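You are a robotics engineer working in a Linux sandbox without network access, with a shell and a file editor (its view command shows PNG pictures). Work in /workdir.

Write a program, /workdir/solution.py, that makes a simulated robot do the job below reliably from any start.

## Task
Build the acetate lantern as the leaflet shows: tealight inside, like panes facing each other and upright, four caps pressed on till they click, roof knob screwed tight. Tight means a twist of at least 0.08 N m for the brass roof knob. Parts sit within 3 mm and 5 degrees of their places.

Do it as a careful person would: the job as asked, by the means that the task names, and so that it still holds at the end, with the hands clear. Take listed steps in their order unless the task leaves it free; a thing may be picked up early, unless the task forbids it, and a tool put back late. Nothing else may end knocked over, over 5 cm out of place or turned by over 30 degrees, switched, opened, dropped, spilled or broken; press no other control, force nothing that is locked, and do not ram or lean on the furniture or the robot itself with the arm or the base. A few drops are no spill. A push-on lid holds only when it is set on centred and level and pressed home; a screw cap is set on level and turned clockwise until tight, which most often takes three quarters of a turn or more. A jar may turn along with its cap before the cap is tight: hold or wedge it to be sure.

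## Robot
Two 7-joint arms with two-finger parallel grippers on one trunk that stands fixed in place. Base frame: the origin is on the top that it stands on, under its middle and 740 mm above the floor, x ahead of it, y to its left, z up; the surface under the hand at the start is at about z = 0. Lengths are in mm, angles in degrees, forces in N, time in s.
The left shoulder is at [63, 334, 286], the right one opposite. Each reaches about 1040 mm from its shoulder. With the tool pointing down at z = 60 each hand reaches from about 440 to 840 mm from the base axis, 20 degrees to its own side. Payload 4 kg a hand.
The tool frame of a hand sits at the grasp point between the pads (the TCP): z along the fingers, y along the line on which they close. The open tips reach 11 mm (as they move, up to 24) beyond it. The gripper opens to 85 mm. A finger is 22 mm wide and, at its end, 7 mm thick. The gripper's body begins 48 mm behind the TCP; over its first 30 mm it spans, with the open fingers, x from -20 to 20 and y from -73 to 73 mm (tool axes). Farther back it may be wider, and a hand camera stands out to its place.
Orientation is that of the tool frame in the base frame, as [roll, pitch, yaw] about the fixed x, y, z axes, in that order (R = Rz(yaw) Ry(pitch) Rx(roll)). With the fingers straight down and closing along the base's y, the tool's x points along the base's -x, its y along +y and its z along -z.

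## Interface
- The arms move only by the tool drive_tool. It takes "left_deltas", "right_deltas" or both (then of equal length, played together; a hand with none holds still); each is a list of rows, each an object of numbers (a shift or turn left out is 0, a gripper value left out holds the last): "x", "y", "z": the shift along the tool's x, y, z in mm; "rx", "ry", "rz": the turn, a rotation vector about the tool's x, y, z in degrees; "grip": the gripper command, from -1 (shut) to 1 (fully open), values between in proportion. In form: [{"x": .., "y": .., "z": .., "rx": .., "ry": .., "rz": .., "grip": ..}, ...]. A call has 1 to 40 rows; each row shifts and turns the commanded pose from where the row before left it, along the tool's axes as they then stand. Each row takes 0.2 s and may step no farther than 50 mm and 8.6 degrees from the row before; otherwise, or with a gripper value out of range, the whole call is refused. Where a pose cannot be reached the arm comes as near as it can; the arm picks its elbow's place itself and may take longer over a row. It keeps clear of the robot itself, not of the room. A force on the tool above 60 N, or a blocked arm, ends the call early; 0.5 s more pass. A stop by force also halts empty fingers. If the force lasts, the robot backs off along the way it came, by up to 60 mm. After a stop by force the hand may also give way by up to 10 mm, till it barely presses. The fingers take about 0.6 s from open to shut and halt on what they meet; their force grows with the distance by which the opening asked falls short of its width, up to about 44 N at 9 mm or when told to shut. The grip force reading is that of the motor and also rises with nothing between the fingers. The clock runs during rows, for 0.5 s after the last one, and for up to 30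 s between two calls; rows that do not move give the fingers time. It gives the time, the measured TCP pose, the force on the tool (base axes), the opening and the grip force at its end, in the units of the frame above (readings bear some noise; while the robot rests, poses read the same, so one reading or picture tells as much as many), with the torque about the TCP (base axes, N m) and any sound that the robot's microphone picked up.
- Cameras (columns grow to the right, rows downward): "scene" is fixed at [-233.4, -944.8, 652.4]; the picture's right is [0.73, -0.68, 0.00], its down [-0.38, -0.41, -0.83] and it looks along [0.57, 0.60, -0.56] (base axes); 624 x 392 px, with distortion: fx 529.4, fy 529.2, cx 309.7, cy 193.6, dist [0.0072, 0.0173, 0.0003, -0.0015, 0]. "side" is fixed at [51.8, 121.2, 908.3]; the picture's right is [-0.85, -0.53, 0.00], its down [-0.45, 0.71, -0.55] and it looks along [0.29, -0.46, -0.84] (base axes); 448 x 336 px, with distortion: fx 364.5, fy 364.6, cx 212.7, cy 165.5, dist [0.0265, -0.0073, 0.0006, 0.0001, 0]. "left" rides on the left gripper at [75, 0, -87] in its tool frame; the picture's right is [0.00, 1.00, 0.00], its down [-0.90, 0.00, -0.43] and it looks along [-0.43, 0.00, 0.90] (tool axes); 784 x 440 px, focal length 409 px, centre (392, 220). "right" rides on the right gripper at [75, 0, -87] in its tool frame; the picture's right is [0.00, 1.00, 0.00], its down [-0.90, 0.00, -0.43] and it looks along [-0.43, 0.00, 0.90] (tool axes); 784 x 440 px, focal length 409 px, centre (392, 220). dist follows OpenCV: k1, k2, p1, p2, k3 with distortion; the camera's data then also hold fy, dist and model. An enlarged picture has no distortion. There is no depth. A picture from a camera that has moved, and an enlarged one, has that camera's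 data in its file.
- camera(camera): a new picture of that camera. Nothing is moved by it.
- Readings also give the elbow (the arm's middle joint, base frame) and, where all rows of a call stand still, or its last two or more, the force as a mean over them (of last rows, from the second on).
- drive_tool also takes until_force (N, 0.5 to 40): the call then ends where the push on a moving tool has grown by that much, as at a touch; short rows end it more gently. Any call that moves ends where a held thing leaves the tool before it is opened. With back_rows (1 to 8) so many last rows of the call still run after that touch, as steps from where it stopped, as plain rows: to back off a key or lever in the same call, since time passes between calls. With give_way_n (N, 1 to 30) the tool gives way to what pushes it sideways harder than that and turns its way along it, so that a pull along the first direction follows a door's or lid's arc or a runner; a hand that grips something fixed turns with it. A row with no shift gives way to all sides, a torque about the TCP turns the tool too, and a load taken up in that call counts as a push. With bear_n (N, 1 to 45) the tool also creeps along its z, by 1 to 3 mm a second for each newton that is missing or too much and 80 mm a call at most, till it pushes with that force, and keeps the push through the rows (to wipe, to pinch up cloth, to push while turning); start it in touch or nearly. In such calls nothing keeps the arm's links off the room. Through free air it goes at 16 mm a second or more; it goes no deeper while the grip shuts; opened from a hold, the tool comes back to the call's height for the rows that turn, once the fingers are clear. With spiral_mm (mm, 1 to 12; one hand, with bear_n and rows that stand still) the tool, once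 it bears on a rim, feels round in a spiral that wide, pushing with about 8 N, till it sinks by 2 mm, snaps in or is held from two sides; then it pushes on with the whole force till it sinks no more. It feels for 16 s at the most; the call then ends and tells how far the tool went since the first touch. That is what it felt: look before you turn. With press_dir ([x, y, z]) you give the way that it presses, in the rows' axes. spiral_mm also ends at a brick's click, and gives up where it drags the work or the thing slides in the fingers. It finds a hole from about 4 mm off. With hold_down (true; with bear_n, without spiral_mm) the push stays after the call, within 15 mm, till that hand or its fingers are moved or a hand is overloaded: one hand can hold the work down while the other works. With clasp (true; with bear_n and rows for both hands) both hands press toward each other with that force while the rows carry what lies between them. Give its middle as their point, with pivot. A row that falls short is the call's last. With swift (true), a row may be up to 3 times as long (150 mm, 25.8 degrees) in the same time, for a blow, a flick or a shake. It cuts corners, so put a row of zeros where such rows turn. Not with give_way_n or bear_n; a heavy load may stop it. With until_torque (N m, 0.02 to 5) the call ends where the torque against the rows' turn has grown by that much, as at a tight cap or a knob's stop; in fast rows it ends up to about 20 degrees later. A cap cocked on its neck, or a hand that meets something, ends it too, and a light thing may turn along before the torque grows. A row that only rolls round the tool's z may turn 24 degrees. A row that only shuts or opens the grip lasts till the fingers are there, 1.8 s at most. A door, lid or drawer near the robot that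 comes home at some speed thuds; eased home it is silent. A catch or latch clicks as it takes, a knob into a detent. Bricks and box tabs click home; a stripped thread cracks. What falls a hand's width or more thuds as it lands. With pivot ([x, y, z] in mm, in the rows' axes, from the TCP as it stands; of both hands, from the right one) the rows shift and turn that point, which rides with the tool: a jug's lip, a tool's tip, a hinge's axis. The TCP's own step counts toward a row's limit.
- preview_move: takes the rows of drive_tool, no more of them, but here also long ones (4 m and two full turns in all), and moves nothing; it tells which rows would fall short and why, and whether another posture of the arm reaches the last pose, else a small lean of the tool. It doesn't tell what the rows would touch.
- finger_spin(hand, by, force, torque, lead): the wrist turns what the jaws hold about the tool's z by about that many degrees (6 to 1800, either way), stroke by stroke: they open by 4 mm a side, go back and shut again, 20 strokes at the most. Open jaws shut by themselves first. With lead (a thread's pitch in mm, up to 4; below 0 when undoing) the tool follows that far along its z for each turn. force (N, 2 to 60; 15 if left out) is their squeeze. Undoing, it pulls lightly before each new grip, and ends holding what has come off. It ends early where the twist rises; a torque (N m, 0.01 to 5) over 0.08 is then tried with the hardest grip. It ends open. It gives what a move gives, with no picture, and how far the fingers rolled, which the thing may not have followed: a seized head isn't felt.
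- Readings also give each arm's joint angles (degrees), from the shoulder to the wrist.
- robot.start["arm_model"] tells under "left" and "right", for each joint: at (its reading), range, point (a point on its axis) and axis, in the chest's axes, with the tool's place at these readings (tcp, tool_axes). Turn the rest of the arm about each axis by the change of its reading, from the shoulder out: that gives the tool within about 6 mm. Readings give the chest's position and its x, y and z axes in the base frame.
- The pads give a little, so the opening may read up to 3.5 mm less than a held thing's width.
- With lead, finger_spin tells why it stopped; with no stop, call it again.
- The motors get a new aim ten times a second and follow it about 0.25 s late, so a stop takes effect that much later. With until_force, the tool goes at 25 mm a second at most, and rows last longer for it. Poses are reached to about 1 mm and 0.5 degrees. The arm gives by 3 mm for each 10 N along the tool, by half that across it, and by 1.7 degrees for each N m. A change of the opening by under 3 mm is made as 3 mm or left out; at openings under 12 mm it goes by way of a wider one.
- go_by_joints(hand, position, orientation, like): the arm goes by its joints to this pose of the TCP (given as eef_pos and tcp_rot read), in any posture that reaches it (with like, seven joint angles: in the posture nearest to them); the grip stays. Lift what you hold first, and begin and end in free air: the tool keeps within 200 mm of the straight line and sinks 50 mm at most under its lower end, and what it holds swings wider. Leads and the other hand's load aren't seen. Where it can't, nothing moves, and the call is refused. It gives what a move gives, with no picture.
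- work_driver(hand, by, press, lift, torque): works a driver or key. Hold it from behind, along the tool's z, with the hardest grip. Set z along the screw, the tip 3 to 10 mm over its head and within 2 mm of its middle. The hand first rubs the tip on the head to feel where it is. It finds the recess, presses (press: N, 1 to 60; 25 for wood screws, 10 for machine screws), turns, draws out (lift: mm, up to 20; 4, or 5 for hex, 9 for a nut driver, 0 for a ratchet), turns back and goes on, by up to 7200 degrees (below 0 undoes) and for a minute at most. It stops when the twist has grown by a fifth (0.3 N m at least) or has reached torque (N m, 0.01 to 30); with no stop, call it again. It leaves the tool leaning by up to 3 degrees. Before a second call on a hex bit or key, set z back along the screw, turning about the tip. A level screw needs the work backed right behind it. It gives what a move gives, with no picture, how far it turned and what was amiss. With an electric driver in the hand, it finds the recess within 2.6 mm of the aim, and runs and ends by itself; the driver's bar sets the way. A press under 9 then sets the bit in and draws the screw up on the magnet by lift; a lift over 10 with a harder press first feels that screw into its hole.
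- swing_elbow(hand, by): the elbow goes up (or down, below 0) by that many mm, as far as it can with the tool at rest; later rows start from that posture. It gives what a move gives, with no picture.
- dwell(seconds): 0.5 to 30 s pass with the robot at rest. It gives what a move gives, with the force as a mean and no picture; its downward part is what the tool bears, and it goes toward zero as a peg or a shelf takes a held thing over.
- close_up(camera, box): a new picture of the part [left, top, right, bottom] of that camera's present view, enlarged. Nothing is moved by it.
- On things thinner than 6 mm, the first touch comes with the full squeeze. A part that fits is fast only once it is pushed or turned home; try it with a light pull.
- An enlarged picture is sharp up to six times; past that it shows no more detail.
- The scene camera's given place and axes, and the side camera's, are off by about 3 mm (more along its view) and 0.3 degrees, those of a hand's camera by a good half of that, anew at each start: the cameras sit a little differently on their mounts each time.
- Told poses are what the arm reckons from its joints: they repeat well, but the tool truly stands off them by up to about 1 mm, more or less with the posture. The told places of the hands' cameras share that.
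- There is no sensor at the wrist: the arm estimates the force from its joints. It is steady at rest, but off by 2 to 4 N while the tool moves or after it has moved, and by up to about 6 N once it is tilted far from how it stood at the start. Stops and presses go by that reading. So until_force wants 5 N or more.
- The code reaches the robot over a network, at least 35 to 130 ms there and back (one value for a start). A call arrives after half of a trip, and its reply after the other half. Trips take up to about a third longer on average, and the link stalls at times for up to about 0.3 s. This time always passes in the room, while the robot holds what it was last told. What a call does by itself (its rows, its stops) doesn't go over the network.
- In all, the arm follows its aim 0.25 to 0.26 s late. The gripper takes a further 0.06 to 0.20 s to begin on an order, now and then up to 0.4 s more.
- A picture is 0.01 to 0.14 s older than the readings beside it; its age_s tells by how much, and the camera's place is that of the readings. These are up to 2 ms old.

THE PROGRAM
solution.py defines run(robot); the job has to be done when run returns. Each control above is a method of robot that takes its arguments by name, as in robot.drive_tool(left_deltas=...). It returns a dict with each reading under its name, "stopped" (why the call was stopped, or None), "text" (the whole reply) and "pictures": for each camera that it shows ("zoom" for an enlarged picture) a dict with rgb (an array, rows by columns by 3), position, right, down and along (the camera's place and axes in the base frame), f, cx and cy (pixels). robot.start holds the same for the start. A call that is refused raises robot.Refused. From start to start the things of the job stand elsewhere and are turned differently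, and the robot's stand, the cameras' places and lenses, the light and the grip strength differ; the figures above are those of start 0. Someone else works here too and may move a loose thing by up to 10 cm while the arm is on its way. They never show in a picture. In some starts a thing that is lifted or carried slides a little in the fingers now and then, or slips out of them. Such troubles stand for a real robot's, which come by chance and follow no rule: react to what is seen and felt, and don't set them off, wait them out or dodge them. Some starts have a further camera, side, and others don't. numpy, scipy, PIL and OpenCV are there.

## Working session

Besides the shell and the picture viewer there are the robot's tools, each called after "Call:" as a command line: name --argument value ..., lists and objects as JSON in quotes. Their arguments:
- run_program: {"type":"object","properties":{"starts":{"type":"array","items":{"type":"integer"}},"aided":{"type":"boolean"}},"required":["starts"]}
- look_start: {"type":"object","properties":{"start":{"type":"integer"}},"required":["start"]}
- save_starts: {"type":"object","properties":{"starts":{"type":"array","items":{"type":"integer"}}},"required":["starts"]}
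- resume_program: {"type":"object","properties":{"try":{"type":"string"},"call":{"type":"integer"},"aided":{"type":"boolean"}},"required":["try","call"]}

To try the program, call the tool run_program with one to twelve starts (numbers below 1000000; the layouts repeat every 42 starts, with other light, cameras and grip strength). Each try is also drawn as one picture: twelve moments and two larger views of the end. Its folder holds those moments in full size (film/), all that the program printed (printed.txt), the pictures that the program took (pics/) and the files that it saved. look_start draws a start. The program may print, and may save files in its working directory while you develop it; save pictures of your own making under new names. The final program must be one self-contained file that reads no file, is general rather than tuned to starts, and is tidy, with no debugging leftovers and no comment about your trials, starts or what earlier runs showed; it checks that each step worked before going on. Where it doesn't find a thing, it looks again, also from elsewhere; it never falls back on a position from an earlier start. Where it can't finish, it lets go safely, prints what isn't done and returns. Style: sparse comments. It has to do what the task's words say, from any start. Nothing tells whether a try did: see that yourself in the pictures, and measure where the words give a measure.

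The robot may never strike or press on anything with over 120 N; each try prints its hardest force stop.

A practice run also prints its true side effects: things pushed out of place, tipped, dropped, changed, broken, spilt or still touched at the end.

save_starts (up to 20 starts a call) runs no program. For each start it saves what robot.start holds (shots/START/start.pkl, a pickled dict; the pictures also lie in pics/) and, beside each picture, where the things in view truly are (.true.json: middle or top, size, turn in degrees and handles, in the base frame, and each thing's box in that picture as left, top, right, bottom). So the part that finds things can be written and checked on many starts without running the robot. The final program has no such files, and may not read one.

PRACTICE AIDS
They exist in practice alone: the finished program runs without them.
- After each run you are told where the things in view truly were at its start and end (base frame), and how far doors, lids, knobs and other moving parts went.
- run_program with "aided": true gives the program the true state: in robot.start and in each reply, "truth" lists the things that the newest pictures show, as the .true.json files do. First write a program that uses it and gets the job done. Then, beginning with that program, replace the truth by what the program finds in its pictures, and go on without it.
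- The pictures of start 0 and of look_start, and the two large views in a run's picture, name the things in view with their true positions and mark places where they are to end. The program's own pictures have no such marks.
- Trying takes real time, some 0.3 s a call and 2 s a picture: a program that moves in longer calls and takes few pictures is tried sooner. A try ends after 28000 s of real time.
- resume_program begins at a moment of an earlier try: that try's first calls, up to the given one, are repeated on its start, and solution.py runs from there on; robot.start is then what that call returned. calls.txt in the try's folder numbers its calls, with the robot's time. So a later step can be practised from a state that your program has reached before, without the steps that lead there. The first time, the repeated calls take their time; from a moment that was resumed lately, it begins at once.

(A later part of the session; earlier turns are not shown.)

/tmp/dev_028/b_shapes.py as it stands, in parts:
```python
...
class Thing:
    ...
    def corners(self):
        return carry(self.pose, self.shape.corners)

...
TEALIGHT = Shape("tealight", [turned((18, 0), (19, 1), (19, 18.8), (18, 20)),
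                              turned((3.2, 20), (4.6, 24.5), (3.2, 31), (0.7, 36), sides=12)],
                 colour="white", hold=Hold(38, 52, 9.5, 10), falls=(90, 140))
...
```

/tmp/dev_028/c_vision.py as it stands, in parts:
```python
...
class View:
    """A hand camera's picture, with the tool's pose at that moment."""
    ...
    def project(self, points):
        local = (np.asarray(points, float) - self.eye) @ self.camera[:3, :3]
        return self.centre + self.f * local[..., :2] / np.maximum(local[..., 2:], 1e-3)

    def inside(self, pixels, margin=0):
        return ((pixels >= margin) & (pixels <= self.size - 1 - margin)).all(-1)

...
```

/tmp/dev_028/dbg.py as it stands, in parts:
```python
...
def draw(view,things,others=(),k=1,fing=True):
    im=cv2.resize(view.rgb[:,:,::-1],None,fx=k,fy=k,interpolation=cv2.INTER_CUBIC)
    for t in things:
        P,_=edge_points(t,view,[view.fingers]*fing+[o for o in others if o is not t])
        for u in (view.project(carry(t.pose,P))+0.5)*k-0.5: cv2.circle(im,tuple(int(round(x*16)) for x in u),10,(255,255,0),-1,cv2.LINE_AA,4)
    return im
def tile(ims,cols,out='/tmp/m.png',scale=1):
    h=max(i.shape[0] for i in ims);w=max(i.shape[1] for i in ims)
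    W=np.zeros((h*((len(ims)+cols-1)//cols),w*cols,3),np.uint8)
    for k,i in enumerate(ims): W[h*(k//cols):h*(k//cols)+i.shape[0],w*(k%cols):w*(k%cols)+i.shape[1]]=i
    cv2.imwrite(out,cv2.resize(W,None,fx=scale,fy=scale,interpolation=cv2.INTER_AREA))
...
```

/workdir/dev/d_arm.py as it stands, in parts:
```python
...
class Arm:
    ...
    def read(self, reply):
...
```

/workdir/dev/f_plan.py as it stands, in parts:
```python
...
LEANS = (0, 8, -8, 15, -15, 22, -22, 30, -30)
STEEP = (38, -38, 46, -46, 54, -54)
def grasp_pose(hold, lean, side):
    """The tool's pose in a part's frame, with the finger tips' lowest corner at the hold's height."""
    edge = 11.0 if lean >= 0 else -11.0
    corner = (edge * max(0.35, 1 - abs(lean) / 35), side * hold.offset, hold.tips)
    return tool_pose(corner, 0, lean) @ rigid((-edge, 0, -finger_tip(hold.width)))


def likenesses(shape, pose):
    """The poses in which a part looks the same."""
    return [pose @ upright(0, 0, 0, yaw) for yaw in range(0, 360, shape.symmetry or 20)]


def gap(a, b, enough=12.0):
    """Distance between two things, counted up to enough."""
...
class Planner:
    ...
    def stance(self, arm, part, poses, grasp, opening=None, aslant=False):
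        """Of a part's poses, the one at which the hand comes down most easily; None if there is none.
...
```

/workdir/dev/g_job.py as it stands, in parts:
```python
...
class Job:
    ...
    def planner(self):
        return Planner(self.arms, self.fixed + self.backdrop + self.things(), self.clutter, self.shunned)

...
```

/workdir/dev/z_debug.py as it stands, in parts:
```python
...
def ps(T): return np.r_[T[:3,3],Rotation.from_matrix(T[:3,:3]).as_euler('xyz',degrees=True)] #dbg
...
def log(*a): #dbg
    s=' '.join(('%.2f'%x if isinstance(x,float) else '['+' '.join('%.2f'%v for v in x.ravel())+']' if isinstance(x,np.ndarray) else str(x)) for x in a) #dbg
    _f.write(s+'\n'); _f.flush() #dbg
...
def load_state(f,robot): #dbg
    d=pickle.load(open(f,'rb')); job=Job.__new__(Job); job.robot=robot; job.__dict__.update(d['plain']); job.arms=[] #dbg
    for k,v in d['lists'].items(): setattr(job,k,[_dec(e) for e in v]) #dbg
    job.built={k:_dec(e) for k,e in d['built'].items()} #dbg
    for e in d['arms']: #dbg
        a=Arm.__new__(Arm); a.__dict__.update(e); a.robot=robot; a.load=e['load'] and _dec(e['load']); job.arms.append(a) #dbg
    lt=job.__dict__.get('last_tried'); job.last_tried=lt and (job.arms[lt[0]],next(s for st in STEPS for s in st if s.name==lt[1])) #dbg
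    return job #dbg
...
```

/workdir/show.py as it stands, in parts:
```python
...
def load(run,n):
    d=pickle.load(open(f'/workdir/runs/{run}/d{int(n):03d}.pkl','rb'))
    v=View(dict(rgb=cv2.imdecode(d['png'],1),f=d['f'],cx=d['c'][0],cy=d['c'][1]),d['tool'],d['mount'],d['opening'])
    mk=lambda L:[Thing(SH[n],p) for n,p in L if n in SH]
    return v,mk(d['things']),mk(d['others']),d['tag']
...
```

Call:
run_program --starts '[50,52,53,54,55,56,60,61,62,63,64,67]'

```text
start 50: the program ran to its end; ended at 1009 s after 571 calls; force stops 0; side effects: none; picture: runs/033_start50/film.png
truly, at the start (base frame, mm): lantern base middle [239.0, -410.0, 17.0], turned -15.0 degrees; lantern post middle [178.0, -276.0, 72.0], turned -89.0 degrees; lantern post middle [224.0, -275.0, 72.0], turned -89.0 degrees; lantern post middle [270.0, -274.0, 72.0], turned -89.0 degrees; lantern post middle [316.0, -273.0, 72.0], turned -89.0 degrees; battery tealight middle [394.0, -75.0, 18.0], turned -7.0 degrees; green lantern pane middle [314.0, -577.0, 55.0], turned -82.0 degrees; green lantern pane middle [219.0, -591.0, 55.0], turned -82.0 degrees; red lantern pane middle [267.0, -584.0, 55.0], turned -82.0 degrees; red lantern pane middle [362.0, -570.0, 55.0], turned -82.0 degrees; lantern top frame middle [408.0, -409.0, 5.0], turned -96.0 degrees; copper lantern roof middle [224.0, -132.0, 31.0], turned 118.0 degrees; gold post cap middle [171.0, -696.0, 9.0], turned 170.0 degrees; gold post cap middle [57.0, -784.0, 9.0], turned 110.0 degrees; gold post cap middle [146.0, -632.0, 9.0], turned 5.0 degrees; gold post cap middle [505.0, -664.0, 9.0], turned -116.0 degrees
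truly, at the end (base frame, mm): lantern base middle [239.0, -410.0, 17.0], turned -15.0 degrees; lantern post middle [205.0, -352.0, 80.0], turned -15.0 degrees; lantern post middle [180.0, -444.0, 80.0], turned -105.0 degrees; lantern post middle [298.0, -376.0, 80.0], turned -105.0 degrees; lantern post middle [273.0, -469.0, 80.0], turned -105.0 degrees; battery tealight middle [239.0, -410.0, 44.0], turned 48.0 degrees; green lantern pane middle [285.0, -423.0, 76.0], turned -106.0 degrees; green lantern pane middle [193.0, -397.0, 76.0], turned -106.0 degrees; red lantern pane middle [252.0, -364.0, 76.0], turned -16.0 degrees; red lantern pane middle [226.0, -457.0, 76.0], turned -16.0 degrees; lantern top frame middle [239.0, -410.0, 133.0], turned -106.0 degrees; copper lantern roof middle [239.0, -410.0, 162.0], turned 73.0 degrees; gold post cap middle [298.0, -376.0, 148.0], turned -117.0 degrees; gold post cap middle [273.0, -469.0, 147.0], turned 155.0 degrees; gold post cap middle [180.0, -444.0, 147.0], turned 42.0 degrees; gold post cap middle [205.0, -352.0, 147.0], turned 17.0 degrees

start 52: the program ran to its end; ended at 84 s after 35 calls; force stops 0; side effects: none; picture: runs/033_start52/film.png
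truly, at the start (base frame, mm): lantern base middle [232.0, -10.0, 17.0], turned -134.0 degrees; lantern post middle [311.0, 129.0, 72.0], turned -91.0 degrees; lantern post middle [357.0, 129.0, 72.0], turned -91.0 degrees; lantern post middle [403.0, 128.0, 72.0], turned -91.0 degrees; lantern post middle [449.0, 128.0, 72.0], turned -91.0 degrees; battery tealight middle [554.0, 253.0, 18.0], turned -171.0 degrees; green lantern pane middle [357.0, -187.0, 55.0], turned -84.0 degrees; green lantern pane middle [261.0, -197.0, 55.0], turned -84.0 degrees; red lantern pane middle [309.0, -192.0, 55.0], turned -84.0 degrees; red lantern pane middle [405.0, -182.0, 55.0], turned -84.0 degrees; lantern top frame middle [429.0, 9.0, 5.0], turned -85.0 degrees; copper lantern roof middle [112.0, 179.0, 31.0], turned 159.0 degrees; gold post cap middle [72.0, -101.0, 9.0], turned 31.0 degrees; gold post cap middle [168.0, -293.0, 9.0], turned -153.0 degrees; gold post cap middle [475.0, -217.0, 9.0], turned 116.0 degrees; gold post cap middle [489.0, -137.0, 9.0], turned 156.0 degrees
truly, at the end (base frame, mm): lantern base middle [232.0, -10.0, 17.0], turned -134.0 degrees; lantern post middle [311.0, 129.0, 72.0], turned -91.0 degrees; lantern post middle [357.0, 129.0, 72.0], turned -91.0 degrees; lantern post middle [403.0, 128.0, 72.0], turned -91.0 degrees; lantern post middle [449.0, 128.0, 72.0], turned -91.0 degrees; battery tealight middle [554.0, 253.0, 18.0], turned -171.0 degrees; green lantern pane middle [357.0, -187.0, 55.0], turned -84.0 degrees; green lantern pane middle [261.0, -197.0, 55.0], turned -84.0 degrees; red lantern pane middle [309.0, -192.0, 55.0], turned -84.0 degrees; red lantern pane middle [405.0, -182.0, 55.0], turned -84.0 degrees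; lantern top frame middle [429.0, 9.0, 5.0], turned -85.0 degrees; copper lantern roof middle [112.0, 179.0, 31.0], turned 159.0 degrees; gold post cap middle [72.0, -101.0, 9.0], turned 31.0 degrees; gold post cap middle [168.0, -293.0, 9.0], turned -153.0 degrees; gold post cap middle [475.0, -217.0, 9.0], turned 116.0 degrees; gold post cap middle [489.0, -137.0, 9.0], turned 156.0 degrees
Trying again: the tealight is out of reach.

start 53: the program crashed; ended at 1 s after 1 calls; force stops 0; side effects: none; picture: runs/033_start53/film.png
truly, at the start (base frame, mm): lantern base middle [276.0, -406.0, 17.0], turned 43.0 degrees; lantern post middle [186.0, -269.0, 72.0], turned -83.0 degrees; lantern post middle [232.0, -263.0, 72.0], turned -83.0 degrees; lantern post middle [278.0, -257.0, 72.0], turned -83.0 degrees; lantern post middle [323.0, -251.0, 72.0], turned -83.0 degrees; battery tealight middle [430.0, -243.0, 18.0], turned -100.0 degrees; green lantern pane middle [257.0, -605.0, 55.0], turned -111.0 degrees; green lantern pane middle [167.0, -571.0, 55.0], turned -111.0 degrees; red lantern pane middle [212.0, -588.0, 55.0], turned -111.0 degrees; red lantern pane middle [302.0, -622.0, 55.0], turned -111.0 degrees; lantern top frame middle [464.0, -415.0, 5.0], turned -87.0 degrees; copper lantern roof middle [403.0, -153.0, 31.0], turned 112.0 degrees; gold post cap middle [533.0, -677.0, 9.0], turned -49.0 degrees; gold post cap middle [463.0, -601.0, 9.0], turned 61.0 degrees; gold post cap middle [253.0, -777.0, 9.0], turned -130.0 degrees; gold post cap middle [426.0, -540.0, 9.0], turned -45.0 degrees
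truly, at the end (base frame, mm): lantern base middle [276.0, -406.0, 17.0], turned 43.0 degrees; lantern post middle [186.0, -269.0, 72.0], turned -83.0 degrees; lantern post middle [232.0, -263.0, 72.0], turned -83.0 degrees; lantern post middle [278.0, -257.0, 72.0], turned -83.0 degrees; lantern post middle [323.0, -251.0, 72.0], turned -83.0 degrees; battery tealight middle [430.0, -243.0, 18.0], turned -100.0 degrees; green lantern pane middle [257.0, -605.0, 55.0], turned -111.0 degrees; green lantern pane middle [167.0, -571.0, 55.0], turned -111.0 degrees; red lantern pane middle [212.0, -588.0, 55.0], turned -111.0 degrees; red lantern pane middle [302.0, -622.0, 55.0], turned -111.0 degrees; lantern top frame middle [464.0, -415.0, 5.0], turned -87.0 degrees; copper lantern roof middle [403.0, -153.0, 31.0], turned 112.0 degrees; gold post cap middle [533.0, -677.0, 9.0], turned -49.0 degrees; gold post cap middle [463.0, -601.0, 9.0], turned 61.0 degrees; gold post cap middle [253.0, -777.0, 9.0], turned -130.0 degrees; gold post cap middle [426.0, -540.0, 9.0], turned -45.0 degrees
Traceback (most recent call last):
  File "solution.py", line 1751, in run
    Job(robot).build()
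    ~~~~~~~~~~~~~~~~^^
  File "solution.py", line 1731, in build
    self.unfold()
    ~~~~~~~~~~~^^
  File "solution.py", line 1337, in unfold
    arm.move(at_height(arm.aim, 380))
    ~~~~~~~~^^^^^^^^^^^^^^^^^^^^^^^^^
  File "solution.py", line 828, in move
    self.follow(between(self.aim, pose, step), opening)
    ~~~~~~~~~~~^^^^^^^^^^^^^^^^^^^^^^^^^^^^^^^^^^^^^^^^
  File "solution.py", line 824, in follow
    raise Trouble(f"the {self.name} arm did not get there: {stopped}")
<run_path>.Trouble: the left arm did not get there: out of reach

start 54: the program ran to its end; ended at 978 s after 488 calls; force stops 0; side effects: none; picture: runs/033_start54/film.png
truly, at the start (base frame, mm): lantern base middle [284.0, 8.0, 17.0], turned -90.0 degrees; lantern post middle [296.0, 137.0, 72.0], turned -89.0 degrees; lantern post middle [342.0, 138.0, 72.0], turned -89.0 degrees; lantern post middle [388.0, 139.0, 72.0], turned -89.0 degrees; lantern post middle [434.0, 139.0, 72.0], turned -89.0 degrees; battery tealight middle [178.0, 132.0, 18.0], turned 75.0 degrees; green lantern pane middle [324.0, -225.0, 55.0], turned -115.0 degrees; green lantern pane middle [237.0, -184.0, 55.0], turned -115.0 degrees; red lantern pane middle [281.0, -204.0, 55.0], turned -115.0 degrees; red lantern pane middle [368.0, -245.0, 55.0], turned -115.0 degrees; lantern top frame middle [441.0, -28.0, 5.0], turned -86.0 degrees; copper lantern roof middle [431.0, 315.0, 31.0], turned 85.0 degrees; gold post cap middle [455.0, -137.0, 9.0], turned -77.0 degrees; gold post cap middle [223.0, -94.0, 9.0], turned -112.0 degrees; gold post cap middle [101.0, 13.0, 9.0], turned -166.0 degrees; gold post cap middle [80.0, -108.0, 9.0], turned 32.0 degrees
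truly, at the end (base frame, mm): lantern base middle [285.0, 9.0, 17.0], turned -92.0 degrees; lantern post middle [239.0, 59.0, 80.0], turned -2.0 degrees; lantern post middle [331.0, -41.0, 80.0], turned -2.0 degrees; lantern post middle [334.0, 55.0, 80.0], turned -92.0 degrees; lantern post middle [235.0, -37.0, 80.0], turned 178.0 degrees; battery tealight middle [285.0, 9.0, 44.0], turned 43.0 degrees; green lantern pane middle [333.0, 6.0, 76.0], turned -92.0 degrees; green lantern pane middle [237.0, 11.0, 76.0], turned -93.0 degrees; red lantern pane middle [283.0, -40.0, 76.0], turned -2.0 degrees; red lantern pane middle [287.0, 56.0, 76.0], turned 178.0 degrees; lantern top frame middle [285.0, 8.0, 133.0], turned -92.0 degrees; copper lantern roof middle [285.0, 8.0, 162.0], turned -3.0 degrees; gold post cap middle [331.0, -41.0, 147.0], turned -89.0 degrees; gold post cap middle [238.0, 59.0, 147.0], turned -83.0 degrees; gold post cap middle [334.0, 55.0, 147.0], turned 103.0 degrees; gold post cap middle [235.0, -37.0, 147.0], turned 19.0 degrees

start 55: the program ran to its end; ended at 1001 s after 503 calls; force stops 0; side effects: none; picture: runs/033_start55/film.png
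truly, at the start (base frame, mm): lantern base middle [218.0, -57.0, 17.0], turned 10.0 degrees; lantern post middle [155.0, 76.0, 72.0], turned -94.0 degrees; lantern post middle [201.0, 72.0, 72.0], turned -94.0 degrees; lantern post middle [247.0, 69.0, 72.0], turned -94.0 degrees; lantern post middle [292.0, 66.0, 72.0], turned -94.0 degrees; battery tealight middle [54.0, -104.0, 18.0], turned 134.0 degrees; green lantern pane middle [298.0, -281.0, 55.0], turned -106.0 degrees; green lantern pane middle [205.0, -256.0, 55.0], turned -106.0 degrees; red lantern pane middle [252.0, -269.0, 55.0], turned -106.0 degrees; red lantern pane middle [344.0, -294.0, 55.0], turned -106.0 degrees; lantern top frame middle [394.0, -60.0, 5.0], turned -75.0 degrees; copper lantern roof middle [189.0, 169.0, 31.0], turned -34.0 degrees; gold post cap middle [255.0, -381.0, 9.0], turned -72.0 degrees; gold post cap middle [417.0, -307.0, 9.0], turned 152.0 degrees; gold post cap middle [405.0, -228.0, 9.0], turned 103.0 degrees; gold post cap middle [363.0, -442.0, 9.0], turned 119.0 degrees
truly, at the end (base frame, mm): lantern base middle [218.0, -57.0, 17.0], turned 10.0 degrees; lantern post middle [257.0, -1.0, 80.0], turned -80.0 degrees; lantern post middle [163.0, -17.0, 80.0], turned 10.0 degrees; lantern post middle [274.0, -96.0, 80.0], turned -80.0 degrees; lantern post middle [179.0, -112.0, 80.0], turned -80.0 degrees; battery tealight middle [218.0, -56.0, 44.0], turned -155.0 degrees; green lantern pane middle [211.0, -9.0, 76.0], turned -171.0 degrees; green lantern pane middle [226.0, -104.0, 76.0], turned 9.0 degrees; red lantern pane middle [171.0, -64.0, 76.0], turned -81.0 degrees; red lantern pane middle [266.0, -49.0, 76.0], turned -81.0 degrees;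 lantern top frame middle [218.0, -57.0, 133.0], turned -81.0 degrees; copper lantern roof middle [218.0, -57.0, 162.0], turned 8.0 degrees; gold post cap middle [179.0, -112.0, 147.0], turned 21.0 degrees; gold post cap middle [274.0, -96.0, 147.0], turned -174.0 degrees; gold post cap middle [257.0, -1.0, 147.0], turned 148.0 degrees; gold post cap middle [163.0, -17.0, 147.0], turned -131.0 degrees

start 56: the program crashed; ended at 1 s after 1 calls; force stops 0; side effects: none; picture: runs/033_start56/film.png
truly, at the start (base frame, mm): lantern base middle [270.0, -381.0, 17.0], turned 92.0 degrees; lantern post middle [169.0, -258.0, 72.0], turned -70.0 degrees; lantern post middle [212.0, -242.0, 72.0], turned -70.0 degrees; lantern post middle [255.0, -227.0, 72.0], turned -70.0 degrees; lantern post middle [298.0, -211.0, 72.0], turned -70.0 degrees; battery tealight middle [117.0, -455.0, 18.0], turned -158.0 degrees; green lantern pane middle [389.0, -578.0, 55.0], turned -91.0 degrees; green lantern pane middle [293.0, -576.0, 55.0], turned -91.0 degrees; red lantern pane middle [341.0, -577.0, 55.0], turned -91.0 degrees; red lantern pane middle [437.0, -579.0, 55.0], turned -91.0 degrees; lantern top frame middle [460.0, -406.0, 5.0], turned -90.0 degrees; copper lantern roof middle [412.0, -160.0, 31.0], turned -134.0 degrees; gold post cap middle [79.0, -651.0, 9.0], turned 50.0 degrees; gold post cap middle [241.0, -563.0, 9.0], turned 167.0 degrees; gold post cap middle [382.0, -718.0, 9.0], turned 134.0 degrees; gold post cap middle [311.0, -709.0, 9.0], turned -11.0 degrees
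truly, at the end (base frame, mm): lantern base middle [270.0, -381.0, 17.0], turned 92.0 degrees; lantern post middle [169.0, -258.0, 72.0], turned -70.0 degrees; lantern post middle [212.0, -242.0, 72.0], turned -70.0 degrees; lantern post middle [255.0, -227.0, 72.0], turned -70.0 degrees; lantern post middle [298.0, -211.0, 72.0], turned -70.0 degrees; battery tealight middle [117.0, -455.0, 18.0], turned -158.0 degrees; green lantern pane middle [389.0, -578.0, 55.0], turned -91.0 degrees; green lantern pane middle [293.0, -576.0, 55.0], turned -91.0 degrees; red lantern pane middle [341.0, -577.0, 55.0], turned -91.0 degrees; red lantern pane middle [437.0, -579.0, 55.0], turned -91.0 degrees; lantern top frame middle [460.0, -406.0, 5.0], turned -90.0 degrees; copper lantern roof middle [412.0, -160.0, 31.0], turned -134.0 degrees; gold post cap middle [79.0, -651.0, 9.0], turned 50.0 degrees; gold post cap middle [241.0, -563.0, 9.0], turned 167.0 degrees; gold post cap middle [382.0, -718.0, 9.0], turned 134.0 degrees; gold post cap middle [311.0, -709.0, 9.0], turned -11.0 degrees
Traceback (most recent call last):
  File "solution.py", line 1751, in run
    Job(robot).build()
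    ~~~~~~~~~~~~~~~~^^
  File "solution.py", line 1731, in build
    self.unfold()
    ~~~~~~~~~~~^^
  File "solution.py", line 1337, in unfold
    arm.move(at_height(arm.aim, 380))
    ~~~~~~~~^^^^^^^^^^^^^^^^^^^^^^^^^
  File "solution.py", line 828, in move
    self.follow(between(self.aim, pose, step), opening)
    ~~~~~~~~~~~^^^^^^^^^^^^^^^^^^^^^^^^^^^^^^^^^^^^^^^^
  File "solution.py", line 824, in follow
    raise Trouble(f"the {self.name} arm did not get there: {stopped}")
<run_path>.Trouble: the left arm did not get there: out of reach

start 60: the program crashed; ended at 1 s after 1 calls; force stops 0; side effects: none; picture: runs/033_start60/film.png
truly, at the start (base frame, mm): lantern base middle [266.0, -403.0, 17.0], turned -150.0 degrees; lantern post middle [232.0, -264.0, 72.0], turned -91.0 degrees; lantern post middle [278.0, -264.0, 72.0], turned -91.0 degrees; lantern post middle [324.0, -265.0, 72.0], turned -91.0 degrees; lantern post middle [370.0, -265.0, 72.0], turned -91.0 degrees; battery tealight middle [145.0, -209.0, 18.0], turned 43.0 degrees; green lantern pane middle [238.0, -581.0, 55.0], turned -100.0 degrees; green lantern pane middle [143.0, -565.0, 55.0], turned -100.0 degrees; red lantern pane middle [191.0, -573.0, 55.0], turned -100.0 degrees; red lantern pane middle [285.0, -590.0, 55.0], turned -100.0 degrees; lantern top frame middle [504.0, -152.0, 5.0], turned -175.0 degrees; copper lantern roof middle [329.0, -89.0, 31.0], turned -96.0 degrees; gold post cap middle [372.0, -664.0, 9.0], turned 74.0 degrees; gold post cap middle [390.0, -703.0, 9.0], turned -134.0 degrees; gold post cap middle [364.0, -563.0, 9.0], turned 40.0 degrees; gold post cap middle [220.0, -737.0, 9.0], turned 62.0 degrees
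truly, at the end (base frame, mm): lantern base middle [266.0, -403.0, 17.0], turned -150.0 degrees; lantern post middle [232.0, -264.0, 72.0], turned -91.0 degrees; lantern post middle [278.0, -264.0, 72.0], turned -91.0 degrees; lantern post middle [324.0, -265.0, 72.0], turned -91.0 degrees; lantern post middle [370.0, -265.0, 72.0], turned -91.0 degrees; battery tealight middle [145.0, -209.0, 18.0], turned 43.0 degrees; green lantern pane middle [238.0, -581.0, 55.0], turned -100.0 degrees; green lantern pane middle [143.0, -565.0, 55.0], turned -100.0 degrees; red lantern pane middle [191.0, -573.0, 55.0], turned -100.0 degrees; red lantern pane middle [285.0, -590.0, 55.0], turned -100.0 degrees; lantern top frame middle [504.0, -152.0, 5.0], turned -175.0 degrees; copper lantern roof middle [329.0, -89.0, 31.0], turned -96.0 degrees; gold post cap middle [372.0, -664.0, 9.0], turned 74.0 degrees; gold post cap middle [390.0, -703.0, 9.0], turned -134.0 degrees; gold post cap middle [364.0, -563.0, 9.0], turned 40.0 degrees; gold post cap middle [220.0, -737.0, 9.0], turned 62.0 degrees
Traceback (most recent call last):
  File "solution.py", line 1751, in run
    Job(robot).build()
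    ~~~~~~~~~~~~~~~~^^
  File "solution.py", line 1731, in build
    self.unfold()
    ~~~~~~~~~~~^^
  File "solution.py", line 1337, in unfold
    arm.move(at_height(arm.aim, 380))
    ~~~~~~~~^^^^^^^^^^^^^^^^^^^^^^^^^
  File "solution.py", line 828, in move
    self.follow(between(self.aim, pose, step), opening)
    ~~~~~~~~~~~^^^^^^^^^^^^^^^^^^^^^^^^^^^^^^^^^^^^^^^^
  File "solution.py", line 824, in follow
    raise Trouble(f"the {self.name} arm did not get there: {stopped}")
<run_path>.Trouble: the left arm did not get there: out of reach

start 61: the program ran to its end; ended at 994 s after 542 calls; force stops 0; side effects: none; picture: runs/033_start61/film.png
truly, at the start (base frame, mm): lantern base middle [200.0, 2.0, 17.0], turned -83.0 degrees; lantern post middle [241.0, 130.0, 72.0], turned -90.0 degrees; lantern post middle [287.0, 130.0, 72.0], turned -90.0 degrees; lantern post middle [333.0, 130.0, 72.0], turned -90.0 degrees; lantern post middle [379.0, 130.0, 72.0], turned -90.0 degrees; battery tealight middle [159.0, 125.0, 18.0], turned -4.0 degrees; green lantern pane middle [316.0, -206.0, 55.0], turned -90.0 degrees; green lantern pane middle [220.0, -206.0, 55.0], turned -90.0 degrees; red lantern pane middle [268.0, -206.0, 55.0], turned -90.0 degrees; red lantern pane middle [364.0, -206.0, 55.0], turned -90.0 degrees; lantern top frame middle [371.0, 8.0, 5.0], turned -172.0 degrees; copper lantern roof middle [366.0, 263.0, 31.0], turned -112.0 degrees; gold post cap middle [218.0, -100.0, 9.0], turned 180.0 degrees; gold post cap middle [368.0, -304.0, 9.0], turned -149.0 degrees; gold post cap middle [124.0, -186.0, 9.0], turned 114.0 degrees; gold post cap middle [165.0, -170.0, 9.0], turned 168.0 degrees
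truly, at the end (base frame, mm): lantern base middle [200.0, 2.0, 17.0], turned -83.0 degrees; lantern post middle [146.0, 44.0, 80.0], turned 7.0 degrees; lantern post middle [242.0, 55.0, 80.0], turned -83.0 degrees; lantern post middle [253.0, -40.0, 80.0], turned -173.0 degrees; lantern post middle [158.0, -51.0, 80.0], turned -173.0 degrees; battery tealight middle [200.0, 3.0, 44.0], turned -57.0 degrees; green lantern pane middle [195.0, 50.0, 76.0], turned 6.0 degrees; green lantern pane middle [205.0, -46.0, 76.0], turned 6.0 degrees; red lantern pane middle [152.0, -3.0, 76.0], turned -84.0 degrees; red lantern pane middle [248.0, 7.0, 76.0], turned -84.0 degrees; lantern top frame middle [200.0, 2.0, 133.0], turned -174.0 degrees; copper lantern roof middle [200.0, 2.0, 162.0], turned -175.0 degrees; gold post cap middle [242.0, 55.0, 147.0], turned 176.0 degrees; gold post cap middle [146.0, 44.0, 147.0], turned -69.0 degrees; gold post cap middle [253.0, -40.0, 147.0], turned 108.0 degrees; gold post cap middle [158.0, -52.0, 148.0], turned 128.0 degrees

start 62: the program ran to its end; ended at 1007 s after 548 calls; force stops 0; side effects: none; picture: runs/033_start62/film.png
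truly, at the start (base frame, mm): lantern base middle [247.0, -404.0, 17.0], turned 130.0 degrees; lantern post middle [260.0, -244.0, 72.0], turned -85.0 degrees; lantern post middle [306.0, -240.0, 72.0], turned -85.0 degrees; lantern post middle [352.0, -237.0, 72.0], turned -85.0 degrees; lantern post middle [397.0, -233.0, 72.0], turned -85.0 degrees; battery tealight middle [241.0, -157.0, 18.0], turned 167.0 degrees; green lantern pane middle [299.0, -577.0, 55.0], turned -92.0 degrees; green lantern pane middle [203.0, -574.0, 55.0], turned -92.0 degrees; red lantern pane middle [251.0, -575.0, 55.0], turned -92.0 degrees; red lantern pane middle [347.0, -578.0, 55.0], turned -92.0 degrees; lantern top frame middle [427.0, -393.0, 5.0], turned -85.0 degrees; copper lantern roof middle [428.0, -130.0, 31.0], turned 100.0 degrees; gold post cap middle [489.0, -620.0, 9.0], turned 144.0 degrees; gold post cap middle [161.0, -701.0, 9.0], turned 7.0 degrees; gold post cap middle [292.0, -738.0, 9.0], turned -125.0 degrees; gold post cap middle [427.0, -622.0, 9.0], turned 131.0 degrees
truly, at the end (base frame, mm): lantern base middle [247.0, -404.0, 17.0], turned 130.0 degrees; lantern post middle [253.0, -336.0, 80.0], turned -140.0 degrees; lantern post middle [314.0, -410.0, 80.0], turned -140.0 degrees; lantern post middle [240.0, -471.0, 80.0], turned -140.0 degrees; lantern post middle [179.0, -397.0, 80.0], turned 130.0 degrees; battery tealight middle [247.0, -404.0, 44.0], turned -133.0 degrees; green lantern pane middle [277.0, -441.0, 76.0], turned 39.0 degrees; green lantern pane middle [216.0, -366.0, 76.0], turned 39.0 degrees; red lantern pane middle [209.0, -434.0, 76.0], turned -51.0 degrees; red lantern pane middle [284.0, -374.0, 76.0],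 turned -51.0 degrees; lantern top frame middle [247.0, -404.0, 133.0], turned -141.0 degrees; copper lantern roof middle [247.0, -404.0, 162.0], turned 38.0 degrees; gold post cap middle [179.0, -397.0, 147.0], turned -109.0 degrees; gold post cap middle [240.0, -471.0, 147.0], turned 25.0 degrees; gold post cap middle [314.0, -410.0, 147.0], turned -87.0 degrees; gold post cap middle [253.0, -336.0, 147.0], turned -127.0 degrees

start 63: the program ran to its end; ended at 996 s after 608 calls; force stops 0; side effects: none; picture: runs/033_start63/film.png
truly, at the start (base frame, mm): lantern base middle [297.0, -43.0, 17.0], turned -92.0 degrees; lantern post middle [227.0, 123.0, 72.0], turned -89.0 degrees; lantern post middle [273.0, 124.0, 72.0], turned -89.0 degrees; lantern post middle [319.0, 124.0, 72.0], turned -89.0 degrees; lantern post middle [365.0, 125.0, 72.0], turned -89.0 degrees; battery tealight middle [114.0, 120.0, 18.0], turned -180.0 degrees; green lantern pane middle [319.0, -201.0, 55.0], turned -75.0 degrees; green lantern pane middle [227.0, -226.0, 55.0], turned -75.0 degrees; red lantern pane middle [273.0, -214.0, 55.0], turned -75.0 degrees; red lantern pane middle [366.0, -189.0, 55.0], turned -75.0 degrees; lantern top frame middle [458.0, -40.0, 5.0], turned -92.0 degrees; copper lantern roof middle [425.0, 294.0, 31.0], turned -136.0 degrees; gold post cap middle [188.0, -29.0, 9.0], turned 131.0 degrees; gold post cap middle [130.0, -240.0, 9.0], turned -130.0 degrees; gold post cap middle [230.0, -377.0, 9.0], turned -177.0 degrees; gold post cap middle [497.0, -336.0, 9.0], turned -171.0 degrees
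truly, at the end (base frame, mm): lantern base middle [297.0, -43.0, 17.0], turned -92.0 degrees; lantern post middle [251.0, 6.0, 80.0], turned -92.0 degrees; lantern post middle [344.0, -93.0, 80.0], turned -91.0 degrees; lantern post middle [347.0, 4.0, 80.0], turned -92.0 degrees; lantern post middle [248.0, -90.0, 80.0], turned 178.0 degrees; battery tealight middle [297.0, -43.0, 44.0], turned 129.0 degrees; green lantern pane middle [346.0, -44.0, 76.0], turned -92.0 degrees; green lantern pane middle [249.0, -41.0, 76.0], turned -92.0 degrees; red lantern pane middle [297.0, -91.0, 76.0], turned -1.0 degrees; red lantern pane middle [300.0, 5.0, 76.0], turned -1.0 degrees; lantern top frame middle [298.0, -43.0, 133.0], turned -92.0 degrees; copper lantern roof middle [425.0, 294.0, 31.0], turned -136.0 degrees; gold post cap middle [252.0, 6.0, 148.0], turned -79.0 degrees; gold post cap middle [130.0, -240.0, 9.0], turned -130.0 degrees; gold post cap middle [248.0, -90.0, 148.0], turned -62.0 degrees; gold post cap middle [347.0, 4.0, 147.0], turned -110.0 degrees
Trying again: the left arm did not get there: out of reach.
Trying again: the left arm did not get there: out of reach.
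Trying again: the left arm did not get there: out of reach.
Trying again: the left arm did not get there: out of reach.
Trying again: the left arm did not get there: out of reach.

start 64: the program ran to its end; ended at 1101 s after 550 calls; force stops 0; side effects: none; picture: runs/033_start64/film.png
truly, at the start (base frame, mm): lantern base middle [173.0, 17.0, 17.0], turned -5.0 degrees; lantern post middle [138.0, 158.0, 72.0], turned -101.0 degrees; lantern post middle [184.0, 149.0, 72.0], turned -101.0 degrees; lantern post middle [229.0, 141.0, 72.0], turned -101.0 degrees; lantern post middle [274.0, 132.0, 72.0], turned -101.0 degrees; battery tealight middle [374.0, 292.0, 18.0], turned 170.0 degrees; green lantern pane middle [357.0, -169.0, 55.0], turned -95.0 degrees; green lantern pane middle [261.0, -161.0, 55.0], turned -95.0 degrees; red lantern pane middle [309.0, -165.0, 55.0], turned -95.0 degrees; red lantern pane middle [405.0, -173.0, 55.0], turned -95.0 degrees; lantern top frame middle [457.0, 12.0, 5.0], turned -96.0 degrees; copper lantern roof middle [281.0, 302.0, 31.0], turned -100.0 degrees; gold post cap middle [361.0, -8.0, 9.0], turned -101.0 degrees; gold post cap middle [275.0, -283.0, 9.0], turned 154.0 degrees; gold post cap middle [432.0, -333.0, 9.0], turned -17.0 degrees; gold post cap middle [398.0, -291.0, 9.0], turned 171.0 degrees
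truly, at the end (base frame, mm): lantern base middle [173.0, 17.0, 17.0], turned -5.0 degrees; lantern post middle [130.0, 69.0, 80.0], turned -95.0 degrees; lantern post middle [217.0, -35.0, 80.0], turned -5.0 degrees; lantern post middle [225.0, 60.0, 80.0], turned -95.0 degrees; lantern post middle [121.0, -27.0, 80.0], turned 175.0 degrees; battery tealight middle [174.0, 16.0, 44.0], turned 95.0 degrees; green lantern pane middle [125.0, 21.0, 76.0], turned -96.0 degrees; green lantern pane middle [221.0, 12.0, 76.0], turned -96.0 degrees; red lantern pane middle [168.0, -31.0, 76.0], turned -6.0 degrees; red lantern pane middle [178.0, 64.0, 76.0], turned 174.0 degrees; lantern top frame middle [173.0, 17.0, 133.0], turned -96.0 degrees; copper lantern roof middle [172.0, 17.0, 162.0], turned -96.0 degrees; gold post cap middle [121.0, -27.0, 147.0], turned -159.0 degrees; gold post cap middle [217.0, -35.0, 147.0], turned 161.0 degrees; gold post cap middle [226.0, 60.0, 147.0], turned 67.0 degrees; gold post cap middle [130.0, 69.0, 147.0], turned -106.0 degrees
Trying again: the roof slipped out of the right hand.

start 67: the program ran to its end; ended at 1077 s after 547 calls; force stops 0; side effects: none; picture: runs/033_start67/film.png
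truly, at the start (base frame, mm): lantern base middle [292.0, -22.0, 17.0], turned -105.0 degrees; lantern post middle [213.0, 141.0, 72.0], turned -95.0 degrees; lantern post middle [259.0, 137.0, 72.0], turned -95.0 degrees; lantern post middle [305.0, 133.0, 72.0], turned -95.0 degrees; lantern post middle [351.0, 129.0, 72.0], turned -95.0 degrees; battery tealight middle [235.0, 220.0, 18.0], turned -88.0 degrees; green lantern pane middle [362.0, -196.0, 55.0], turned -103.0 degrees; green lantern pane middle [269.0, -174.0, 55.0], turned -103.0 degrees; red lantern pane middle [316.0, -185.0, 55.0], turned -103.0 degrees; red lantern pane middle [409.0, -207.0, 55.0], turned -103.0 degrees; lantern top frame middle [463.0, -19.0, 5.0], turned -86.0 degrees; copper lantern roof middle [453.0, 120.0, 31.0], turned 112.0 degrees; gold post cap middle [164.0, -90.0, 9.0], turned -126.0 degrees; gold post cap middle [509.0, -241.0, 9.0], turned -70.0 degrees; gold post cap middle [382.0, -333.0, 9.0], turned 19.0 degrees; gold post cap middle [73.0, -236.0, 9.0], turned 161.0 degrees
truly, at the end (base frame, mm): lantern base middle [292.0, -22.0, 17.0], turned -105.0 degrees; lantern post middle [326.0, -80.0, 80.0], turned -15.0 degrees; lantern post middle [258.0, 37.0, 80.0], turned -15.0 degrees; lantern post middle [351.0, 12.0, 80.0], turned -105.0 degrees; lantern post middle [233.0, -55.0, 80.0], turned 165.0 degrees; battery tealight middle [292.0, -21.0, 44.0], turned -114.0 degrees; green lantern pane middle [245.0, -8.0, 76.0], turned -106.0 degrees; green lantern pane middle [338.0, -35.0, 76.0], turned -106.0 degrees; red lantern pane middle [280.0, -68.0, 76.0], turned -16.0 degrees; red lantern pane middle [305.0, 25.0, 76.0], turned 164.0 degrees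; lantern top frame middle [292.0, -22.0, 133.0], turned -106.0 degrees; copper lantern roof middle [292.0, -22.0, 162.0], turned 164.0 degrees; gold post cap middle [233.0, -55.0, 147.0], turned -89.0 degrees; gold post cap middle [351.0, 12.0, 147.0], turned 4.0 degrees; gold post cap middle [258.0, 38.0, 147.0], turned 77.0 degrees; gold post cap middle [326.0, -80.0, 147.0], turned 76.0 degrees
Trying again: the cap slipped out of the left hand.
```

```bash
cd /workdir; for s in 53 56 60; do cat runs/033_start$s/log.txt; done; cat > stat.sh <<'E'
# usage: stat.sh 033
for r in runs/$1_*; do [ -s $r/log.txt ] || continue; echo "$r tries: $(awk '/^==/{if(n)printf "%s%d ",k,n; k=substr($2,1,2); n=0} /^lower/&&($2>=10&&$2<=104)&&prev~/^sight/{n++} {prev=$1} END{printf "%s%d",k,n}' $r/log.txt) thumbs $(grep -c ^thumb $r/log.txt) $(grep END $r/log.txt) $(grep -h 'rose to' $r/log.txt | tail -1 | grep -o 'asked.*' | cut -c1-40)"; done
E
sh stat.sh 033; grep -v cand runs/033_start63/log.txt | grep -m2 -B6 -A3 TROUBLE | cut -c1-260
```

```text
SHORT ['left hand out of reach, approached as far as the arm can: row 2 (row 2: joint 6 at its end (1 is at the shoulder); short by 10.0 mm and 0.0 degrees)'] [39.10 54.10 -2.40 8.20 2.10 117.50 140.30]
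STOP out of reach
SHORT ['left hand out of reach, approached as far as the arm can: row 2 (row 2: joint 6 at its end (1 is at the shoulder); short by 7.0 mm and 0.0 degrees)'] [38.90 53.80 -1.30 8.00 1.10 117.90 140.90]
STOP out of reach
SHORT ['left hand out of reach, approached as far as the arm can: row 2 (row 2: joint 6 at its end (1 is at the shoulder); short by 8.0 mm and 0.0 degrees)'] [39.00 54.40 -2.50 7.10 2.20 118.30 140.60]
STOP out of reach
runs/033_start50 tries: te1 po1 po2 po1 po1 to5 ca1 ca1 ca1 ca1 ro1 kn1 thumbs 6 END [] asked for 9.00 2 t 1004.60
runs/033_start52 tries: 0 thumbs 0 END ['tealight', 'post 1', 'post 2', 'post 3', 'post 4', 'pane 1', 'pane 3', 'pane 2', 'pane 4', 'top frame', 'cap 1', 'cap 2', 'cap 3', 'cap 4', 'roof', 'knob'] 
runs/033_start53 tries: 0 thumbs 0  
runs/033_start54 tries: te1 po1 po1 po1 po1 to1 ca1 ca1 ca1 ca1 ro1 kn1 thumbs 0 END [] asked for 2.00 2 t 969.60
runs/033_start55 tries: te2 po1 po1 po2 po1 to1 ca1 ca1 ca1 ca1 ro1 kn1 thumbs 0 END [] asked for 2.00 2 t 992.20
runs/033_start56 tries: 0 thumbs 0  
runs/033_start60 tries: 0 thumbs 0  
runs/033_start61 tries: te1 po1 po1 po1 po1 to1 ca1 ca1 ca1 ca1 ro1 kn1 thumbs 6 END [] asked for 2.00 2 t 981.30
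runs/033_start62 tries: te1 po2 po1 po1 po1 to1 ca1 ca1 ca1 ca4 ro1 kn1 thumbs 4 END [] asked for 2.00 2 t 999.50
runs/033_start63 tries: te1 po1 po1 po3 po1 to1 ca1 ca1 ca1 ca0 thumbs 7 END ['cap 3', 'roof', 'knob'] 
runs/033_start64 tries: te1 po1 po1 po1 po1 to1 ca1 ca1 ca1 ca1 ro1 kn1 thumbs 0 END [] asked for 2.00 2 t 1092.20
runs/033_start67 tries: te1 po1 po1 po1 po2 to1 ca1 ca2 ca1 ca1 ro1 kn1 thumbs 0 END [] asked for 2.00 2 t 1067.50
HEARD heard: snap t 716.20
thumb 18 True [1.36 0.17 -2.74 -0.20 0.40 -0.38] [0.00 -0.50 1.40]
state 718.10
== cap 3 left 0 6.70 [0.00 0.00 1.00] t 668.10
SHORT ['left hand out of reach, approached as far as the arm can: row 33 (row 33: the arm would meet the other arm; short by 7.0 mm and 0.0 degrees)'] [66.00 44.70 -33.90 65.70 23.90 76.30 -118.00]
STOP out of reach
TROUBLE the left arm did not get there: out of reach
state 732.00
   lantern [298.38 -42.19 -0.23 -0.00 -0.00 88.40] 0.86
   lantern [298.38 -42.19 -0.23 -0.00 -0.00 88.40] 0.86
--
   lantern [304.46 54.31 -0.23 -0.00 -0.00 85.54] 0.38
STOCK missing [] []
state 765.80
== cap 3 left 0 7.00 [0.00 0.00 1.00] t 751.80
SHORT ['left hand out of reach, approached as far as the arm can: row 33 (row 33: the arm would meet the other arm; short by 7.0 mm and 0.0 degrees)'] [66.40 44.50 -32.30 66.20 22.90 75.50 -117.30]
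STOP out of reach
TROUBLE the left arm did not get there: out of reach
state 796.70
   lantern [298.49 -42.06 -0.23 -0.00 -0.00 88.39] 0.85
   lantern [298.49 -42.06 -0.23 -0.00 -0.00 88.39] 0.85
```

```bash
cd /workdir; ls runs/033_start52/ runs/033_start52/pics | head -40; cat > dev/ld.py <<'E'
for f in 'a_geom b_shapes c_vision c2_find d_arm f_plan g_job dbg'.split(): exec(open(f'/workdir/dev/{f}.py').read())
os.chdir('/tmp'); exec(open('/workdir/dev/z_debug.py').read()); os.chdir('/workdir')
def log(*a): print(*[round(x,2) if isinstance(x,float) else x for x in a])
def debug(*a): pass
def state(run,k=-1): return load_state(sorted(glob.glob(f'/workdir/runs/{run}/j*.pkl'))[k],None)
def survey_views(run,k=-1):
    d=pickle.load(open(sorted(glob.glob(f'/workdir/runs/{run}/s[0-9]*.pkl'))[k],'rb'))
    return [View(dict(rgb=cv2.imdecode(p,1),f=f,cx=c[0],cy=c[1]),T,M,o,g) for p,f,c,T,M,o,g,L in d['views']],d
E
cat > /tmp/t.py <<'E'
exec(open('/workdir/dev/ld.py').read())
job=state('033_start52'); V,d=survey_views('033_start52')
print([(t.shape.name,ps(t.pose)[[0,1,5]].round(),np.ptp(t.corners[:,1])) for t in job.backdrop])
part=[t for t in job.loose if t.shape is TEALIGHT][0]; print(ps(part.pose))
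P=job.planner()
for arm in job.arms:
    print(arm.name,[l for l in LEANS+STEEP if P.stance(arm,part,likenesses(TEALIGHT,part.pose),grasp_pose(TEALIGHT.hold,l,0),aslant=True)])
print([ (t.shape.name,round(gap(part,t),1)) for t in job.backdrop])
tile([draw(v,job.backdrop[1:]+[part],fing=False) for v in V if v.inside(v.project(part.middle))],2)
E
python3 /tmp/t.py
```

```text
runs/033_start52/:
calls.txt
film
film.png
j00047.9.pkl
log.txt
pics
printed.txt
s01.pkl
solution.py

runs/033_start52/pics:
000_left.json
000_left.png
000_right.json
000_right.png
000_scene.json
000_scene.png
000_side.json
000_side.png
009_left.json
009_left.png
013_left.json
013_left.png
017_left.json
017_left.png
022_left.json
022_left.png
026_right.json
026_right.png
029_right.json
029_right.png
034_right.json
034_right.png
039_right.json
039_right.png
[('wall', array([0., 0., 0.]), np.float64(1800.0)), ('leaflet', array([ 600., -693.,    0.]), np.float64(414.0)), ('leaflet', array([600.,  22.,   0.]), np.float64(516.0)), ('leaflet', array([600., 601.,   0.]), np.float64(318.0))]
[554.89 253.15  -0.     0.    -0.    -0.  ]
left []
right []
[('wall', 12.0), ('leaflet', 12.0), ('leaflet', np.float64(-20.0)), ('leaflet', 12.0)]
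```

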